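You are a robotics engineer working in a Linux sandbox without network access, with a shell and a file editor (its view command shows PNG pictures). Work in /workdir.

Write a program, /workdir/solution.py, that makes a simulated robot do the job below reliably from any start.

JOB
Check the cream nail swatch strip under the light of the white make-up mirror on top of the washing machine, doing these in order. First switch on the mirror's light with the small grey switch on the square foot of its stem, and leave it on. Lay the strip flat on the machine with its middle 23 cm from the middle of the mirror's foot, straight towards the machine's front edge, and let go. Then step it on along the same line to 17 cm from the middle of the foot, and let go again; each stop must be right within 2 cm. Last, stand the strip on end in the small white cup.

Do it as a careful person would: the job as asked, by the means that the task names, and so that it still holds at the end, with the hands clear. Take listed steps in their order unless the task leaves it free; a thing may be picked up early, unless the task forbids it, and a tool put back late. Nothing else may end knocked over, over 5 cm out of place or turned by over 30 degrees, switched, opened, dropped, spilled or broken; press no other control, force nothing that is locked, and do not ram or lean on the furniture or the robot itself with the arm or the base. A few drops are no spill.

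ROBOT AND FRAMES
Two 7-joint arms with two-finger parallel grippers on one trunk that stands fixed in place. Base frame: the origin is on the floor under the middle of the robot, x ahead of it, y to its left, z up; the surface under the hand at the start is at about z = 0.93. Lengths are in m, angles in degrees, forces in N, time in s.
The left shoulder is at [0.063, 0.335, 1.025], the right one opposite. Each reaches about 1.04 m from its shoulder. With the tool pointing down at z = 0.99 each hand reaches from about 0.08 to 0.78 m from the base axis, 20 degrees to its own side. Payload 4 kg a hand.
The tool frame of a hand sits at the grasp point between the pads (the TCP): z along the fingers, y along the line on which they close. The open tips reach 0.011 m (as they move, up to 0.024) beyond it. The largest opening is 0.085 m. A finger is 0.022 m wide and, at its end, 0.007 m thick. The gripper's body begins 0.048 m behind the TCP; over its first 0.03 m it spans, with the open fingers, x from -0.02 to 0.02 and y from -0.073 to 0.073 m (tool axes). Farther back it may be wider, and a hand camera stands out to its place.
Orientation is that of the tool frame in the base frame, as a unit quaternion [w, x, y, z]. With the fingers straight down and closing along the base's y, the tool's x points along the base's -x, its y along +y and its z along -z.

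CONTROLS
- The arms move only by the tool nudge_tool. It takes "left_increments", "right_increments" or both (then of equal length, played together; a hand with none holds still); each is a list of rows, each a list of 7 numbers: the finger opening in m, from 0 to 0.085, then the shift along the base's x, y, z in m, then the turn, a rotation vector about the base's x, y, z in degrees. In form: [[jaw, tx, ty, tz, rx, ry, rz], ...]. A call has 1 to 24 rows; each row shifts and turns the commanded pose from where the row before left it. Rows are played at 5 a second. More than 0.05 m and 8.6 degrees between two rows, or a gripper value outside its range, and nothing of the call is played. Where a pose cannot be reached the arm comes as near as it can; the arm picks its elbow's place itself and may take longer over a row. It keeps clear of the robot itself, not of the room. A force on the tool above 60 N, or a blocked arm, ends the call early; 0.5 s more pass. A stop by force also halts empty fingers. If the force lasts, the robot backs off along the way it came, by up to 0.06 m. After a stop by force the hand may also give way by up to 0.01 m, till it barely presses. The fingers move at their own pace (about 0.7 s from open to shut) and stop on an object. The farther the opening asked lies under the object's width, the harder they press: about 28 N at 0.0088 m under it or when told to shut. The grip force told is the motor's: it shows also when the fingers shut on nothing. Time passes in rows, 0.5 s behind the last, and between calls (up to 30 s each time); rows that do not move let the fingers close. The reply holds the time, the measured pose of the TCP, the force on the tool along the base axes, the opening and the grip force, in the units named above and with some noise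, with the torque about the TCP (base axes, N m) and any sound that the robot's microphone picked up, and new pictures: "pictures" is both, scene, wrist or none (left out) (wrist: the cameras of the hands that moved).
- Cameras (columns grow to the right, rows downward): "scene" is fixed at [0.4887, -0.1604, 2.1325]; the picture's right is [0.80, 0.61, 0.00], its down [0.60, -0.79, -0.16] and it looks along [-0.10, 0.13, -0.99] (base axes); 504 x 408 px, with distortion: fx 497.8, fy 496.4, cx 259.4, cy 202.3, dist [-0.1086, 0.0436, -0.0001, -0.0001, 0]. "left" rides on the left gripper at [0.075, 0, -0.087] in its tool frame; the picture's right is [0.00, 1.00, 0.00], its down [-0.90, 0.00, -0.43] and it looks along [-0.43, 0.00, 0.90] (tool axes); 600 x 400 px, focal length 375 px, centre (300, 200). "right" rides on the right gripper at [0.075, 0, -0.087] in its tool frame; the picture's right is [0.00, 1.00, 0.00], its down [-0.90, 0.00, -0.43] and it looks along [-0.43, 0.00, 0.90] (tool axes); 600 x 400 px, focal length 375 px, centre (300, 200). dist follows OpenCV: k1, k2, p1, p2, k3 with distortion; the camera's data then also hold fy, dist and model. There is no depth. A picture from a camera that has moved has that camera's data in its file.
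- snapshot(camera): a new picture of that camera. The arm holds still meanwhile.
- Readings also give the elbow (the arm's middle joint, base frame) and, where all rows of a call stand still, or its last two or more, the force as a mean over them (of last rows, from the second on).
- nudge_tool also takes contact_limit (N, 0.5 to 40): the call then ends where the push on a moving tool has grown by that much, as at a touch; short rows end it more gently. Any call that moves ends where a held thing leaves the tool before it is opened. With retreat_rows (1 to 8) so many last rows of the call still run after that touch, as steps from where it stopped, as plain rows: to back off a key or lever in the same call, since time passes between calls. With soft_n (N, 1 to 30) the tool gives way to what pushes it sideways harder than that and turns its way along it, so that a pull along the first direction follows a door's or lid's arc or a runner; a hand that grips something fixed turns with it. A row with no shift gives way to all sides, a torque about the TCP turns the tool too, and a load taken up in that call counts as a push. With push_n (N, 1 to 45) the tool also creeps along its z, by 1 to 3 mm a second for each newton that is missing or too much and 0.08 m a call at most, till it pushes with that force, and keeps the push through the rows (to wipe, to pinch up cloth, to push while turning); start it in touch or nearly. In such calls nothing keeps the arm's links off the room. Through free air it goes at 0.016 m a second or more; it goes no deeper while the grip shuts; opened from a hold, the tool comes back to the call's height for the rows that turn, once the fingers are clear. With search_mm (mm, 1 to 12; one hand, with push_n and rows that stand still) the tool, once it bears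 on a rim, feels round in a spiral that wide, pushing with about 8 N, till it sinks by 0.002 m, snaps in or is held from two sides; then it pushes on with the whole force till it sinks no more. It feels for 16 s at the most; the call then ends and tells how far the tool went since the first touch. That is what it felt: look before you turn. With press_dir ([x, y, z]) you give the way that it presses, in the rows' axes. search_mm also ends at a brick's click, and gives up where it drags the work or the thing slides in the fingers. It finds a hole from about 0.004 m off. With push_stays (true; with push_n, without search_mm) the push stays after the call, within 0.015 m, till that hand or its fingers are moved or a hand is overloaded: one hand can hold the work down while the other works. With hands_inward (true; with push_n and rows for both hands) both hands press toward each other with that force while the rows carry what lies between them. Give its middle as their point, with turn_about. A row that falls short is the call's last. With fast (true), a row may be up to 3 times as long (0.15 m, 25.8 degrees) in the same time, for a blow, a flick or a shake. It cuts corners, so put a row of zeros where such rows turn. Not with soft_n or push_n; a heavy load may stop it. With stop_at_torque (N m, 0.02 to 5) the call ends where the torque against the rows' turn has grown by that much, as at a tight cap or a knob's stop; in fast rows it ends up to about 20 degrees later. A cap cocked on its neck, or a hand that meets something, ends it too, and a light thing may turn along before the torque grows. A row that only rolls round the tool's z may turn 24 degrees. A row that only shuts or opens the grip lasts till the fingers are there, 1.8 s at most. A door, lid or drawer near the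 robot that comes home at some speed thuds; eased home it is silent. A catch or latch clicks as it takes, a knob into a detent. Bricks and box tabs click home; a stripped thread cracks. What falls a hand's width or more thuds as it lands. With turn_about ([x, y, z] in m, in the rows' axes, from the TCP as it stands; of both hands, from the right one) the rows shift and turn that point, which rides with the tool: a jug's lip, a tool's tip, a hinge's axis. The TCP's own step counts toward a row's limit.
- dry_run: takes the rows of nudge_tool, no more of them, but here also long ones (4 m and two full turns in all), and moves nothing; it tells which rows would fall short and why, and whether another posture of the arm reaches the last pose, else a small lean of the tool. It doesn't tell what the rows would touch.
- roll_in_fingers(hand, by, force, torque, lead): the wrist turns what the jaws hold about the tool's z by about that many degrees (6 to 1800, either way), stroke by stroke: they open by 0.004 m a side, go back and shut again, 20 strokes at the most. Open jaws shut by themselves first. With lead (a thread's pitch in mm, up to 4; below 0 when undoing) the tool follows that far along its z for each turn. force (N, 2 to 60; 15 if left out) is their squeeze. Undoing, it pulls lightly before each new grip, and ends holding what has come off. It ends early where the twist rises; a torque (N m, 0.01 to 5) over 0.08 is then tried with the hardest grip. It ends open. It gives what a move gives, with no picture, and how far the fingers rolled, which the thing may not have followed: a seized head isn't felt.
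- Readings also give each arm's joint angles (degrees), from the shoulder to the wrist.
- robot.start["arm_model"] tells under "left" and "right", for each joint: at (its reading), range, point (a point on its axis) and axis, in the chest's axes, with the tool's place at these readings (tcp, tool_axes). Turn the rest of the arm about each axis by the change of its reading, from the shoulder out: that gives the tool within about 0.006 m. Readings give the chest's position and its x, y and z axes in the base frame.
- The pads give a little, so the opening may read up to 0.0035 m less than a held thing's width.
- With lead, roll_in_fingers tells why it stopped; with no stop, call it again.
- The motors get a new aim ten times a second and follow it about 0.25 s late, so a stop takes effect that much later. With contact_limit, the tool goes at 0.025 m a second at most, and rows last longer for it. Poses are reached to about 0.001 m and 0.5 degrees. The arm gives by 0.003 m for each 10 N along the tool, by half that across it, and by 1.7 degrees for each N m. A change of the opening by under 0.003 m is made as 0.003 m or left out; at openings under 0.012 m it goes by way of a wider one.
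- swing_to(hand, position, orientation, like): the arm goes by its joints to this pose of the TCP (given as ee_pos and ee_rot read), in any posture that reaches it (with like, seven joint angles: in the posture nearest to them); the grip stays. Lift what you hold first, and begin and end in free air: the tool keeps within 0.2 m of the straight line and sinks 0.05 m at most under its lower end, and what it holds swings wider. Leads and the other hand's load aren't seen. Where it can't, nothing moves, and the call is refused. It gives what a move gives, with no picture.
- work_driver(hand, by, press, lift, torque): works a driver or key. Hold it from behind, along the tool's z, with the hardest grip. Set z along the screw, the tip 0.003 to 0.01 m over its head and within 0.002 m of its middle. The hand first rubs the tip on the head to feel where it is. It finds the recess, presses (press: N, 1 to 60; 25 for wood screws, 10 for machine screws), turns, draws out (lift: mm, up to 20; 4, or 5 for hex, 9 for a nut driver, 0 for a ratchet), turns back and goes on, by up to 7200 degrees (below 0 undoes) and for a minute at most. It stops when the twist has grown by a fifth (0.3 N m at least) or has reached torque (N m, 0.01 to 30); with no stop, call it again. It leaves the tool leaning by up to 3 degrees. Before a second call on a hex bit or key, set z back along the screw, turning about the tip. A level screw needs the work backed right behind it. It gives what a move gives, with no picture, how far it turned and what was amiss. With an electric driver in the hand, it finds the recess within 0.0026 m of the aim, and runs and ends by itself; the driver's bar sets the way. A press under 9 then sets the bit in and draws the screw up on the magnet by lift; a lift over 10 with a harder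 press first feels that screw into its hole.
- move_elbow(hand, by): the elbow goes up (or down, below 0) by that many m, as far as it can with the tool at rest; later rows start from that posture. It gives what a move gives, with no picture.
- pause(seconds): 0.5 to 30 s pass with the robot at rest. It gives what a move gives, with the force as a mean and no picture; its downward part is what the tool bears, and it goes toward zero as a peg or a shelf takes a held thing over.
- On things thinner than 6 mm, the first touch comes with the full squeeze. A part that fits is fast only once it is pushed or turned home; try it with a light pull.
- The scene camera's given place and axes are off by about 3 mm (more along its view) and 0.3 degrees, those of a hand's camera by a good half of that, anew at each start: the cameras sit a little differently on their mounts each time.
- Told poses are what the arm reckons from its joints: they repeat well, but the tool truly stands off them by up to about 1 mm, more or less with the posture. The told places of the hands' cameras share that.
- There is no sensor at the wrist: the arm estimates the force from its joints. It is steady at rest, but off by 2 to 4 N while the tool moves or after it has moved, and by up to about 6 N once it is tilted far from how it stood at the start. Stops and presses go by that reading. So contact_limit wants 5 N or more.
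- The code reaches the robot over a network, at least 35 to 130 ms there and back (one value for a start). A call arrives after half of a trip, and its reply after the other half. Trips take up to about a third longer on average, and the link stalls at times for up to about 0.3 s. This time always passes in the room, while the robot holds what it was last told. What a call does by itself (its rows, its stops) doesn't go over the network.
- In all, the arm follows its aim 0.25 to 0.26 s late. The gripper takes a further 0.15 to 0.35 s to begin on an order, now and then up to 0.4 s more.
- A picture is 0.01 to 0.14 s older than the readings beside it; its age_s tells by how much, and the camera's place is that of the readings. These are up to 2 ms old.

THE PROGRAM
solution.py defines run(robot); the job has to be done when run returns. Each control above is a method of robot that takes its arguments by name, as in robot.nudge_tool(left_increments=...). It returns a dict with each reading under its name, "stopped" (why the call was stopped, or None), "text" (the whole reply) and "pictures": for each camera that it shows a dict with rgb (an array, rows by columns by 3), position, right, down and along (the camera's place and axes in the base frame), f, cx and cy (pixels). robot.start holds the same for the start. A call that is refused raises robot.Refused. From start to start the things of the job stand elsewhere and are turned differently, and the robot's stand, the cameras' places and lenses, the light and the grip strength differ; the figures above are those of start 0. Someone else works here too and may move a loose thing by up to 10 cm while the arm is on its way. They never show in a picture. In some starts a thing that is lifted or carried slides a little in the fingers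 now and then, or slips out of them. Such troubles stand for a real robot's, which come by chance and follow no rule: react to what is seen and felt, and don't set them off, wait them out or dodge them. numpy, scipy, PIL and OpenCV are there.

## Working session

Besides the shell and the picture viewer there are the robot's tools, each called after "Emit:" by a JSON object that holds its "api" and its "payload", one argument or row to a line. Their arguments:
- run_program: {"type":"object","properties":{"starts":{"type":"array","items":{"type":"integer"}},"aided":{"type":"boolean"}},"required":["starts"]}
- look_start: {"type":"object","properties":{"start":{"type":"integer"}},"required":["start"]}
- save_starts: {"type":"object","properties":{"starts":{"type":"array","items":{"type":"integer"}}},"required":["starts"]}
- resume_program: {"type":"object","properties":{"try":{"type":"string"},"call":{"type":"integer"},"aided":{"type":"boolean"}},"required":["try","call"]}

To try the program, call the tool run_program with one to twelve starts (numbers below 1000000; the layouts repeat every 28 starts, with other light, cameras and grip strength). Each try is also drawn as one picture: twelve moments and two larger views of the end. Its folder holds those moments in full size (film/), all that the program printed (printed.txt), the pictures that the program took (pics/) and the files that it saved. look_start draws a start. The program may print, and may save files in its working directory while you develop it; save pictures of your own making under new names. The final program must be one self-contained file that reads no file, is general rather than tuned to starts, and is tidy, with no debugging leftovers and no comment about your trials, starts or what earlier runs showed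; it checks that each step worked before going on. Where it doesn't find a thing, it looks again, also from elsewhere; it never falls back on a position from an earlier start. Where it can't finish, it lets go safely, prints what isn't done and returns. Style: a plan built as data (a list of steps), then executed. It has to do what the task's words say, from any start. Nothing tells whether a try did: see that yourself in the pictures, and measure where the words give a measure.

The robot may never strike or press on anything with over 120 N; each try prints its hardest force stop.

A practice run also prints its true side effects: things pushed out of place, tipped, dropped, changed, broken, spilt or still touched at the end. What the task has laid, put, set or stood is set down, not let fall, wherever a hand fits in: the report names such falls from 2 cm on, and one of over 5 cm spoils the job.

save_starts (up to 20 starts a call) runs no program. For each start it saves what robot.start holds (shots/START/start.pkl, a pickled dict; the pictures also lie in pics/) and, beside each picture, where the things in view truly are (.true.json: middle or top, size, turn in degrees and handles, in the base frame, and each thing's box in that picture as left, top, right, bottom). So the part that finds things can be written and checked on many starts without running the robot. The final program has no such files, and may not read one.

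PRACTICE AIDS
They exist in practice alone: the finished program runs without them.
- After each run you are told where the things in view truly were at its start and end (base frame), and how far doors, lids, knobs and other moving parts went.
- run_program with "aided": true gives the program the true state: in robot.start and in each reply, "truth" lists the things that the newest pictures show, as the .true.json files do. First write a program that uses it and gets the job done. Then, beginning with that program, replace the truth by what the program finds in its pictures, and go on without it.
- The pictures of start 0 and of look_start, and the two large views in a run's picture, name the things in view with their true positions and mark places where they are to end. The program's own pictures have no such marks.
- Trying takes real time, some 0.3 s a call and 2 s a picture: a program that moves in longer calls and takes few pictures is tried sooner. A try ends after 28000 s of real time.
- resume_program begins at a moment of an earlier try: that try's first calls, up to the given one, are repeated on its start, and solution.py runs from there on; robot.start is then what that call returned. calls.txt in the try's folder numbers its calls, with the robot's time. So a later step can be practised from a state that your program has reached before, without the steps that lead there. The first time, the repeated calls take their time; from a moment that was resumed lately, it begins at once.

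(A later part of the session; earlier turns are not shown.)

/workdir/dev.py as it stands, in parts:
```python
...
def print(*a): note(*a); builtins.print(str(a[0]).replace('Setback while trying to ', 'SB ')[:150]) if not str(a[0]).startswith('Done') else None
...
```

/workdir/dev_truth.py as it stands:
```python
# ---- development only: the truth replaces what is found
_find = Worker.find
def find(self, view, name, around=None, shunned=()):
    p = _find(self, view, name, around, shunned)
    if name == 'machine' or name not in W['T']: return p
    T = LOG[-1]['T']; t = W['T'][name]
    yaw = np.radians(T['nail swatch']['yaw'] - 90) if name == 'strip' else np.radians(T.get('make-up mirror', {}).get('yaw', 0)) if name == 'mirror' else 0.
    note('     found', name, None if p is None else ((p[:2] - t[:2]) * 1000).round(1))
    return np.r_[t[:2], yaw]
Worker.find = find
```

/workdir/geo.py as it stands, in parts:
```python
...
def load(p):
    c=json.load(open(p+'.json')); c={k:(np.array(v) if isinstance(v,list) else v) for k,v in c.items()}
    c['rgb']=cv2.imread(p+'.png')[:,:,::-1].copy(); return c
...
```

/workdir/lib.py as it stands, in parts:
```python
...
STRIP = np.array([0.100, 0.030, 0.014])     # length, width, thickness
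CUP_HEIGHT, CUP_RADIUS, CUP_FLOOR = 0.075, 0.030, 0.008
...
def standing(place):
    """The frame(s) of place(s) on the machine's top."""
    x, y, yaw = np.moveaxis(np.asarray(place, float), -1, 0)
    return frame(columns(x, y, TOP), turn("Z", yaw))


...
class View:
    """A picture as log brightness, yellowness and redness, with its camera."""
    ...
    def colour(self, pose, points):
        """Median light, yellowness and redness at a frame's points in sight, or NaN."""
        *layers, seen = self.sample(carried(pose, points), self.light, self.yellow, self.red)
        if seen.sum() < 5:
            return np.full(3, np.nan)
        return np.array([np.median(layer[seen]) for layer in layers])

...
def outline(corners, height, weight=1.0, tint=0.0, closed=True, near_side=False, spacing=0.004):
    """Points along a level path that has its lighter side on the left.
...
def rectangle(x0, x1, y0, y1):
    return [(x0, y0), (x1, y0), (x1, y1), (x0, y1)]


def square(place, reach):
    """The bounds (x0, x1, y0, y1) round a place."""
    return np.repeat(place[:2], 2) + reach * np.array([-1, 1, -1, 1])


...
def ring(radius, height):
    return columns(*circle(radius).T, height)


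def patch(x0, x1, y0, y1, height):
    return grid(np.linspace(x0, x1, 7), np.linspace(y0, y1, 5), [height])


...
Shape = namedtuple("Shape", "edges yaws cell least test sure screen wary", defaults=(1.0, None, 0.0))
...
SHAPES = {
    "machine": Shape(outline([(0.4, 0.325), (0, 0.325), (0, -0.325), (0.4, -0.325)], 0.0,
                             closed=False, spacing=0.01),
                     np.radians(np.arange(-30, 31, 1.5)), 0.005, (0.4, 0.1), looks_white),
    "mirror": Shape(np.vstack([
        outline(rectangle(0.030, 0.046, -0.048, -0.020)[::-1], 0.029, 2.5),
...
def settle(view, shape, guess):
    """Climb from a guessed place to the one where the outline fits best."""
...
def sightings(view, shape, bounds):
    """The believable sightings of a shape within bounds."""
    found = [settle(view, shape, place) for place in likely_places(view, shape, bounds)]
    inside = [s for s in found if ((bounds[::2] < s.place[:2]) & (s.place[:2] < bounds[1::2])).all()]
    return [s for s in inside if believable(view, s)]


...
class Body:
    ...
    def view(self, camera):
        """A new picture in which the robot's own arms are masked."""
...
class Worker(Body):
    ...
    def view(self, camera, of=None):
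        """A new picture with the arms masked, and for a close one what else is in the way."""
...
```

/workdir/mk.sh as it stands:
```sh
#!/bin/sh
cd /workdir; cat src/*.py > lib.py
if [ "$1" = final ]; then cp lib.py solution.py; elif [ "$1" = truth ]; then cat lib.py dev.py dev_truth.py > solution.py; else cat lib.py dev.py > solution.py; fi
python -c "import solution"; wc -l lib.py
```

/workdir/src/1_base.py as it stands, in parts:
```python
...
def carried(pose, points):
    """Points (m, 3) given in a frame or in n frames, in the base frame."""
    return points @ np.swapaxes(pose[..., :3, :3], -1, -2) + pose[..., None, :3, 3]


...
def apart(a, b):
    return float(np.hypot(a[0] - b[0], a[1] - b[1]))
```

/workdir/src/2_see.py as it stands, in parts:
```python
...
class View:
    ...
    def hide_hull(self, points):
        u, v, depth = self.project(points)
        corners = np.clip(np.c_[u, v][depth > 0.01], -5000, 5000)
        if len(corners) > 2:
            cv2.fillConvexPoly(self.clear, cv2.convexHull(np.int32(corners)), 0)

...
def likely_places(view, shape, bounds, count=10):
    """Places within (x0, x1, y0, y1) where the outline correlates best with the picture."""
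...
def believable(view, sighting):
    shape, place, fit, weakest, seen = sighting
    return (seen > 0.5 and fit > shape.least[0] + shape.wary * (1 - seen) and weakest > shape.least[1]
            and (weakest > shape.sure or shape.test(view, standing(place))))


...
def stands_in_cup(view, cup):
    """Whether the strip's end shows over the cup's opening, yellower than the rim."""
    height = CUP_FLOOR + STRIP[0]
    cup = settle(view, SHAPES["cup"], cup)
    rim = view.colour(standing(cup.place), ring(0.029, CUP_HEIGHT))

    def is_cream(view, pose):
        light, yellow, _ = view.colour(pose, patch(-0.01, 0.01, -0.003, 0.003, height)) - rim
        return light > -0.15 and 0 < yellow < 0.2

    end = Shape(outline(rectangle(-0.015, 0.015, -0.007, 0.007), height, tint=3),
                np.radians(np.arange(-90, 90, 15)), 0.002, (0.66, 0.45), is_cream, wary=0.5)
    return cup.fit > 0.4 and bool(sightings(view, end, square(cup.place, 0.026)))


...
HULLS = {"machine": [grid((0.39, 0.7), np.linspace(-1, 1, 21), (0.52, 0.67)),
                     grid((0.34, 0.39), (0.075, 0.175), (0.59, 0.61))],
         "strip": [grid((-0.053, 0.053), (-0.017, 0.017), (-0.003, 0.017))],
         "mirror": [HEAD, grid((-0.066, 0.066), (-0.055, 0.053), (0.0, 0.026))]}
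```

```bash
cd /workdir && python brief.py 23 | cut -c1-260; cat > e49.py <<'E'
exec(open('e48.py').read().split('def job')[0])
from lib import *
H=CUP_FLOOR+STRIP[0]
end=Shape(outline(rectangle(-0.015, 0.015, -0.007, 0.007), H, tint=3),np.radians(np.arange(-90, 90, 15)), 0.002, (0.3, 0.1), lambda *a:True, wary=0.5)
def job(e):
    p0=L.pic(e); base=L.view(e); out=[]
    for g in (1,1.12,1.25):
        p=dict(p0); p['rgb']=np.uint8(np.clip(p['rgb']*g,0,255)); v=View(p); v.clear=base.clear
        cup=settle(v,SHAPES['cup'],np.r_[e['truth']['cup'][:2],0]); rim=v.colour(standing(cup.place), ring(0.029, CUP_HEIGHT))
        C=[]
        for s in sightings(v,end,square(cup.place,.026)) if cup.fit>.4 else []:
            c=v.colour(standing(s.place), patch(-0.01, 0.01, -0.003, 0.003, H))
            C.append((s.fit-.5*(1-s.seen),s.weakest,c[0],c[0]-rim[0],c[1]-rim[1],cup.fit))
        out.append((e['id'],e['camera'],e['in'],g,C))
    return out
with mp.Pool(2) as P: R=sum(P.map(job,keep),[])
np.set_printoptions(precision=2,suppress=True)
print('empty, best'); F=[(c,r[:4]) for r in R if not r[2] for c in r[4] if c[3]>-.15]
for c,r in sorted(F,key=lambda x:-x[0][0]-x[0][1])[:10]: print(r,np.array(c))
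print('true but missed')
for r in R:
    if r[2] and r[1]=='scene' and not any(c[0]>.66 and c[1]>.45 and c[3]>-.15 and 0<c[4]<.2 for c in r[4]): print(r[:4],np.array(max(r[4],key=lambda c:c[0]+c[1]/2,default=[])))
E
export OMP_NUM_THREADS=1; python e49.py
```

```text
== runs/023_start2809
3:Cright,1.0472,0.8727 5:mirror 0.2 e[0.6 3.8] glow -0.35 9:low 0.0221 13:mirror -0.1 e[0.7 4.2] glow 0.05 DONE
 14:Cright,0.,0.2618,0.,0.,0. 16:strip 0.2 e[2.3 1.8] 29:strip 0.4 e[2.2 2. ] DONE
 31:Cleft,0.,0.7854,0.,0.,0. 35:strip 0.4 e[-1.6 -1.2] 48:strip 0.0 e[-1. -0.7] DONE
 50:Cleft,0.,0.8378,-0.039,0.,-1.3963,-3.1416,0.06 50:Cleft,0.,0.8378,-0.039,0.,-1.3963,-3.1416,0.06 52:strip -0.2 e[-1.3 -1.1] 59:Cleft,-1.3963,-3.1416,0.06 62:cup 0.0 e[0.1 0.1] 66:low 0.0044 70:incup True DONE
== runs/023_start2814
3:Cright,1.0472,0.8727 5:mirror 0.2 e[3.6 2.2] glow -0.22 9:low 0.026 14:mirror 0.4 e[3.7 2.6] glow 0.00 DONE
 15:Cright,0.,0.2618,0.,0.,0. 17:strip 0.0 e[0.5 0.2] 30:strip -0.2 e[1.7 0.8] DONE
 32:Cleft,0.,0.7854,0.,0.,0. 36:strip 0.0 e[-3.2 -0.4] 49:strip 0.0 e[-3. -1.7] DONE
 51:Cleft,0.,0.8378,-0.039,0.,-0.3491,-3.1416,-0.06 51:Cleft,0.,0.8378,-0.039,0.,-0.3491,-3.1416,-0.06 53:strip 0.2 e[-3.8 -1.2] 60:Cleft,-0.3491,-3.1416,-0.06 63:cup 0.0 e[ 3.1 -0.7] 67:low 0.008 73:incup True DONE
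== runs/023_start2824
3:Cright,1.0472,0.8727 5:mirror 0.2 e[2.4 0.4] glow -0.13 9:low 0.0266 14:mirror 0.4 e[2.5 0.7] glow 0.01 DONE
 15:Cleft,0.,0.2618,0.,0.,0. 19:strip 0.2 e[-3.2 2.6] 32:strip 0.8 e[-3.7 2.8] DONE
 34:Cleft,0.,0.5236,0.,0.,0. 36:strip 0.6 e[-4.1 2.8] 44:low 0.0048 49:strip 0.0 e[-4.2 3.1] DONE
 51:Cright,0.,0.8378,-0.039,0.,1.7453,3.1416,-0.06 51:Cright,0.,0.8378,-0.039,0.,1.7453,3.1416,-0.06 55:strip -0.1 e[-0.6 0.2] 62:Cright,1.7453,3.1416,-0.06 66:cup 0.0 e[-0.5 2.2] 74:incup True DONE
empty, best
('9/31:3', 'scene', np.False_, 1.25) [0.55 0.52 5.54 0.02 0.04 0.87]
('8/5:3', 'scene', np.False_, 1.25) [ 0.6   0.4   5.46 -0.07  0.03  0.87]
('15/21:192', 'left', np.False_, 1.25) [0.51 0.48 5.54 0.07 0.04 0.88]
('9/31:3', 'scene', np.False_, 1.25) [0.54 0.41 5.54 0.02 0.04 0.87]
('15/21:192', 'left', np.False_, 1.25) [0.39 0.54 5.54 0.07 0.01 0.88]
('17/25:3', 'scene', np.False_, 1.25) [0.54 0.38 5.48 0.03 0.06 0.88]
('9/30:3', 'scene', np.False_, 1) [ 0.73  0.16  5.54  0.09 -0.01  0.9 ]
('8/21:3', 'scene', np.False_, 1.12) [ 0.65  0.25  5.54  0.07 -0.01  0.82]
('15/10:3', 'scene', np.False_, 1.12) [ 0.5   0.39  5.15 -0.14 -0.    0.84]
('14/120:3', 'scene', np.False_, 1.25) [ 0.61  0.27  5.5  -0.05  0.05  0.8 ]
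true but missed
('8/21:118', 'scene', True, 1.12) [ 0.86  0.78  5.53  0.14 -0.03  0.92]
('8/21:118', 'scene', True, 1.25) [ 0.84  0.76  5.55  0.11 -0.01  0.91]
('8/5:85', 'scene', True, 1.12) [ 0.88  0.86  5.54  0.09 -0.02  0.92]
('8/5:85', 'scene', True, 1.25) [ 0.87  0.85  5.55  0.04 -0.    0.91]
('9/30:108', 'scene', True, 1.12) [ 0.8   0.71  5.21 -0.27  0.14  0.86]
('9/30:108', 'scene', True, 1.25) [ 0.81  0.76  5.25 -0.25  0.15  0.84]
('9/34:71', 'scene', True, 1.25) [ 0.85  0.8   5.55  0.06 -0.01  0.91]
('9/39:93', 'scene', True, 1.25) [ 0.89  0.8   5.53  0.12 -0.01  0.89]
('11/57:85', 'scene', True, 1.12) [ 0.92  0.89  5.54  0.11 -0.01  0.92]
('11/57:85', 'scene', True, 1.25) [ 0.91  0.87  5.56  0.07 -0.02  0.92]
('11/68:85', 'scene', True, 1.25) [ 0.88  0.82  5.53  0.11 -0.01  0.9 ]
('11/70:72', 'scene', True, 1.25) [ 0.86  0.67  5.54  0.18 -0.03  0.74]
('11/74:84', 'scene', True, 1.25) [ 0.9   0.89  5.55  0.19 -0.02  0.87]
('12/76:82', 'scene', True, 1.25) [ 0.86  0.83  5.52  0.12 -0.04  0.88]
('12/79:74', 'scene', True, 1.25) [ 0.86  0.82  5.54  0.16 -0.04  0.9 ]
('12/80:74', 'scene', True, 1.25) [ 0.89  0.86  5.53  0.18 -0.02  0.88]
('14/120:134', 'scene', True, 1.12) [ 0.85  0.8   5.56  0.14 -0.04  0.91]
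('14/120:134', 'scene', True, 1.25) [ 0.83  0.77  5.56  0.1  -0.02  0.9 ]
('14/133:94', 'scene', True, 1.25) [ 0.88  0.86  5.56  0.13 -0.05  0.88]
('16/1:174', 'scene', True, 1.25) [ 0.87  0.8   5.55  0.12 -0.05  0.92]
('17/17:189', 'scene', True, 1.25) [ 0.83  0.74  5.29 -0.19  0.14  0.85]
('17/26:229', 'scene', True, 1.12) [ 0.9   0.87  5.51  0.18 -0.02  0.92]
('17/26:229', 'scene', True, 1.25) [ 0.88  0.84  5.54  0.12 -0.05  0.91]
('22/2809:93', 'scene', True, 1.25) [ 0.91  0.88  5.54  0.27 -0.01  0.87]
```

```bash
cd /workdir && python - <<'E'
s=open('src/2_see.py').read()
a="(0.66, 0.45), is_cream, wary=0.5)"
assert s.count(a)==1
open('src/2_see.py','w').write(s.replace(a,"(0.66, 0.45), is_cream, 0.65, wary=0.5)"))
E
./mk.sh; export OMP_NUM_THREADS=1; python e48.py; sed -i 's/ if c\[3\]>-.15\]/]/' e49.py; python e49.py | head -6; cat dev_slip.py
```

```text
1193 lib.py
scene True in cup True 38 [[38, 38], [32, 38], [20, 38]] []
scene True in cup False 42 [[0, 1], [0, 1], [0, 0]] ['11/72:3']
scene False in cup True 12 [[3, 4], [3, 4], [3, 3]] ['8/0:80', '8/21:114', '8/5:81', '9/30:104', '9/36:69', '9/37:69', '9/38:69', '9/39:89']
scene False in cup False 47 [[0, 0], [0, 0], [0, 0]] []
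empty, best
('11/72:3', 'scene', np.False_, 1.12) [ 0.76  0.69  4.36 -0.91  0.46  0.81]
('11/72:3', 'scene', np.False_, 1) [ 0.76  0.67  4.25 -0.91  0.46  0.81]
('9/31:3', 'scene', np.False_, 1.25) [0.55 0.52 5.54 0.02 0.04 0.87]
('15/21:190', 'left', np.False_, 1.12) [ 0.62  0.42  4.28 -1.13 -0.1   0.89]
('15/21:190', 'left', np.False_, 1.25) [ 0.63  0.41  4.37 -1.09 -0.07  0.88]


# ---- development only: let the strip fall on the way to the cup
DROPS = {'n': 0}
_move = Body.move
def move(self, hand, goal, bend=(0, 0, 0), step=0.035, touch=None):
    stack = [f.name for f in traceback.extract_stack()]
    if self.held is not None and 'survey' in stack and 'stand_in_cup' in stack and 'shift_strip' not in stack and DROPS['n'] < 5 and goal[2] - self.stances[hand][2] > 0.1:
        DROPS['n'] += 1
        rng = np.random.default_rng(int(abs(goal[0]) * 1e6))
        stances = path(self.stances[hand], goal, np.array(bend), step, 0.12)
        k = int(np.argmax(stances[:, 2] > stances[0, 2] + rng.uniform(0.02, 0.075))) + 1
        k = min(k, 24); poses = tool_pose(stances[:k + 1]); steps = difference(poses[:-1], poses[1:])
        rows = columns(0.0, *steps.T[:3], *np.degrees(steps.T[3:])); rows[-2:, 0] = 0.036
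        self.call("nudge_tool", **{f"{hand}_increments": rows.tolist()})
        self.call("nudge_tool", **{f"{hand}_increments": [[0.036] + [0] * 6] * 2})
        self.stances[hand] = stance_near(self.pose(hand), stances[k])
        self.call("nudge_tool", **{f"{hand}_increments": [[0.036, 0, 0, 0.02, 0, 0, 0]] * 2 + [[0, 0, 0, 0, 0, 0, 0]] * 2})
        self.stances[hand] = stance_near(self.pose(hand), stances[k])
        self.call("snapshot", camera="scene")
        note('DROP', k, len(stances), round(stances[k, 2] - stances[0, 2] + LIFT, 3))
        return "dropped"
    return _move(self, hand, goal, bend, step, touch)
Body.move = move
ATTEMPTS = 12
_print = print
def print(*a): note(*a) if 'dropped' in str(a[0]) else _print(*a)
```

```bash
cd /workdir && python - <<'E'
s=open('src/2_see.py').read()
for a,b in (("is_cream, 0.65, wary=0.5)","is_cream, wary=0.5)"),("return light > -0.15 and 0 < yellow < 0.2","return light > -0.15 and -0.07 < yellow < 0.2"),
 ("over the cup's opening, yellower than the rim.","over the cup's opening, as light as the rim.")):
    assert s.count(a)==1,a
    s=s.replace(a,b)
open('src/2_see.py','w').write(s)
E
./mk.sh; export OMP_NUM_THREADS=1; python e48.py
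cat > e50.py <<'E'
# fallen-strip shapes: false and true sightings, old and new score
import pickle,numpy as np,L,multiprocessing as mp,libA,lib
keep=pickle.load(open('e42_set.pkl','rb'))
keep=[e for i,e in enumerate(keep) if e['run'] in(15,16,17,22) or i%4==0]
def job(e):
    p=L.pic(e); base=L.view(e); s=e['T'].get('nail swatch'); out=[]
    for n in ('machine','mirror'):
        if n=='mirror' or e['kind']!='close':
            for pts in lib.HULLS[n]: base.hide_hull(L.carried(L.standing(e['pl'][n]),pts))
    b=np.repeat(e['pl']['machine'][:2], 2) + (0.0, 0.6, -0.38, 0.315)
    if e['kind']=='close': b=np.clip(L.square(e['pl']['strip'],0.13),b[[0,0,2,2]],b[[1,1,3,3]])
    for m in (libA,lib):
        v=m.View(p); v.clear=base.clear
        shapes=[m.SHAPES['strip'],m.STRIP_FACE_DOWN,m.STRIP_ON_SIDE]
        found=[(k,r) for k,sh in enumerate(shapes) for r in m.sightings(v,sh,b) if all(L.apart(r.place,e['truth'][o])>.03 for o in('cup','pot') if o in e['truth'])]
        key=(lambda x:x[1].fit+x[1].weakest/2) if m is libA else (lambda x:2*x[1].fit+x[1].weakest+x[1].seen)
        k,r=max(found,key=key,default=(None,None))
        out.append(None if r is None else (k,round(L.apart(r.place,s['centre']),3) if s else 9,round(float(r.fit),2),round(float(r.weakest),2),round(float(r.seen),2)))
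    return e['id'],e['kind'],s and (s['tilt'],s['centre'][2]),out
with mp.Pool(2) as P: R=P.map(job,keep,4)
pickle.dump(R,open('e50.pkl','wb'))
cls=lambda o:'none' if o is None else ('ok%d'%o[0] if o[1]<.015 else 'FALSE')
import collections
print(len(R),collections.Counter((cls(r[3][0]),cls(r[3][1])) for r in R))
for r in R:
    if cls(r[3][0])!=cls(r[3][1]): print(r)
E
time timeout 560 python e50.py
```

```text
1193 lib.py
scene True in cup True 38 [[38, 38], [32, 37], [20, 36]] []
scene True in cup False 42 [[0, 0], [0, 0], [0, 0]] []
scene False in cup True 12 [[3, 4], [3, 4], [3, 3]] ['8/0:80', '8/21:114', '8/5:81', '9/30:104', '9/36:69', '9/37:69', '9/38:69', '9/39:89']
scene False in cup False 47 [[0, 0], [0, 0], [0, 0]] []
451 Counter({('ok0', 'ok0'): 234, ('ok1', 'ok1'): 91, ('none', 'none'): 80, ('ok2', 'ok2'): 28, ('ok0', 'ok1'): 5, ('none', 'ok0'): 5, ('none', 'ok1'): 4, ('FALSE', 'FALSE'): 2, ('ok2', 'none'): 1, ('ok1', 'ok0'): 1})
('11/68:62', 'scene', (0, 0.937), [(0, 0.003, 0.78, 0.75, 0.76), (1, 0.004, 0.78, 0.75, 0.79)])
('15/21:179', 'scene', (90, 0.945), [(2, 0.009, 0.67, 0.63, 1.0), None])
('16/17:17', 'close', (0, 0.937), [None, (1, 0.003, 0.77, 0.72, 1.0)])
('16/17:23', 'lookout', (0, 0.937), [None, (0, 0.005, 0.71, 0.65, 1.0)])
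('16/17:25', 'lookout', (0, 0.937), [None, (0, 0.003, 0.79, 0.74, 1.0)])
('16/17:27', 'close', (0, 0.937), [None, (0, 0.002, 0.55, 0.45, 0.83)])
('16/17:35', 'lookout', (0, 0.937), [(0, 0.003, 0.6, 0.43, 1.0), (1, 0.003, 0.8, 0.74, 1.0)])
('16/17:129', 'lookout', (178, 0.937), [None, (1, 0.003, 0.71, 0.69, 1.0)])
('16/17:162', 'lookout', (178, 0.937), [None, (1, 0.003, 0.7, 0.67, 1.0)])
('16/17:200', 'lookout', (178, 0.937), [None, (1, 0.003, 0.7, 0.66, 0.99)])
('17/25:105', 'close', (0, 0.937), [(0, 0.001, 0.85, 0.85, 0.64), (1, 0.002, 0.84, 0.84, 0.68)])
('17/25:118', 'close', (0, 0.937), [(0, 0.001, 0.86, 0.85, 0.68), (1, 0.001, 0.85, 0.83, 0.71)])
('17/26:52', 'scene', (0, 0.937), [(0, 0.003, 0.77, 0.72, 0.68), (1, 0.003, 0.76, 0.71, 0.74)])
('22/2814:17', 'close', (0, 0.937), [None, (0, 0.0, 0.64, 0.5, 1.0)])
('22/2814:23', 'lookout', (0, 0.937), [None, (0, 0.001, 0.68, 0.64, 0.74)])
('22/2814:96', 'close', (0, 0.937), [(1, 0.002, 0.84, 0.81, 1.0), (0, 0.002, 0.84, 0.81, 1.0)])
real	7m58.015s
user	14m49.384s
sys	0m24.702s
```

```bash
cd /workdir && cat > e51.py <<'E'
import pickle,numpy as np,L,libA,lib
e=[e for e in pickle.load(open('e42_set.pkl','rb')) if e['id']=='15/21:179'][0]
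p=L.pic(e); base=L.view(e); s=e['T']['nail swatch']; print(s)
for n in ('machine','mirror'):
    for pts in lib.HULLS[n]: base.hide_hull(L.carried(L.standing(e['pl'][n]),pts))
b=np.repeat(e['pl']['machine'][:2], 2) + (0.0, 0.6, -0.38, 0.315)
for m in (libA,lib):
    v=m.View(p); v.clear=base.clear
    for i,g in enumerate(m.likely_places(v,m.STRIP_ON_SIDE,b,25)):
        if L.apart(g,s['centre'])<.05:
            r=m.settle(v,m.STRIP_ON_SIDE,g); print(m.__name__,i,r.place.round(3),r[2:],m.believable(v,r))
E
OMP_NUM_THREADS=1 python e51.py
```

```text
{'name': 'nail swatch', 'centre': [0.352, 0.049, 0.945], 'size': [0.03, 0.1, 0.014], 'yaw': 74.0, 'tilt': 90, 'foot_top_z': [0.93, 0.96]}
libA 0 [ 0.355  0.04  -0.212] (np.float64(0.6725418442908098), np.float64(0.6342885908780191), np.float64(1.0)) True
libA 23 [ 0.313  0.038 -1.575] (np.float64(0.41779302014830755), np.float64(0.05032813068751398), np.float64(1.0)) False
lib 0 [ 0.354  0.041 -0.222] (np.float64(0.707682245753675), np.float64(0.6563399493195486), np.float64(1.0)) False
lib 19 [ 0.313  0.04  -1.571] (np.float64(0.4409617770349722), np.float64(0.03624515386241043), np.float64(1.0)) False
```

```bash
cd /workdir && ./mk.sh final && cp solution.py final_v3.py && rm -rf src_v3 && cp -r src src_v3 && md5sum solution.py && awk 'length>106' solution.py; python -m pyflakes solution.py 2>&1 | head; cat stops.py
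```

```text
1193 lib.py
e842dcf54a986ffebf7791d4057cdc1c  solution.py
python3.13: No module named pyflakes
"""stops.py RUN start:x:y ...  (x, y: true switch middle at the end) -> where the strip lay in the program's hand pictures"""
import sys, glob, json, os, numpy as np, cv2
from lib import *
run = sys.argv[1]
for arg in sys.argv[2:]:
    s, x, y = arg.split(':'); sw = np.array([float(x), float(y)])
    goals = {d: sw + [-0.037 - d / 100, 0.028] for d in (23, 17)}
    d = f'runs/{int(run):03d}_start{s}'; out = []
    files = sorted(glob.glob(d + '/pics/*.png'))
    for k, f in enumerate(files):
        # the look after letting go is the hand picture that comes right before a scene picture
        if 'scene' in f or k < 3 or k + 1 >= len(files) or 'scene' not in files[k + 1]: continue
        p = json.load(open(f[:-3] + 'json')); p['rgb'] = cv2.imread(f)[..., ::-1]
        v = View(p); g = (goals[23] + goals[17]) / 2
        if v.eye[2] > 1.25: continue
        ss = sightings(v, SHAPES['strip'], square(g, 0.06))
        if ss:
            pl = max(ss, key=lambda s: s.fit + s.weakest / 2).place; dd = min(goals, key=lambda d: apart(goals[d], pl))
            out.append(f"{os.path.basename(f)[:5]} {dd}cm off {1000 * apart(goals[dd], pl):.0f}mm")
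    print(s, ' | '.join(out))
```

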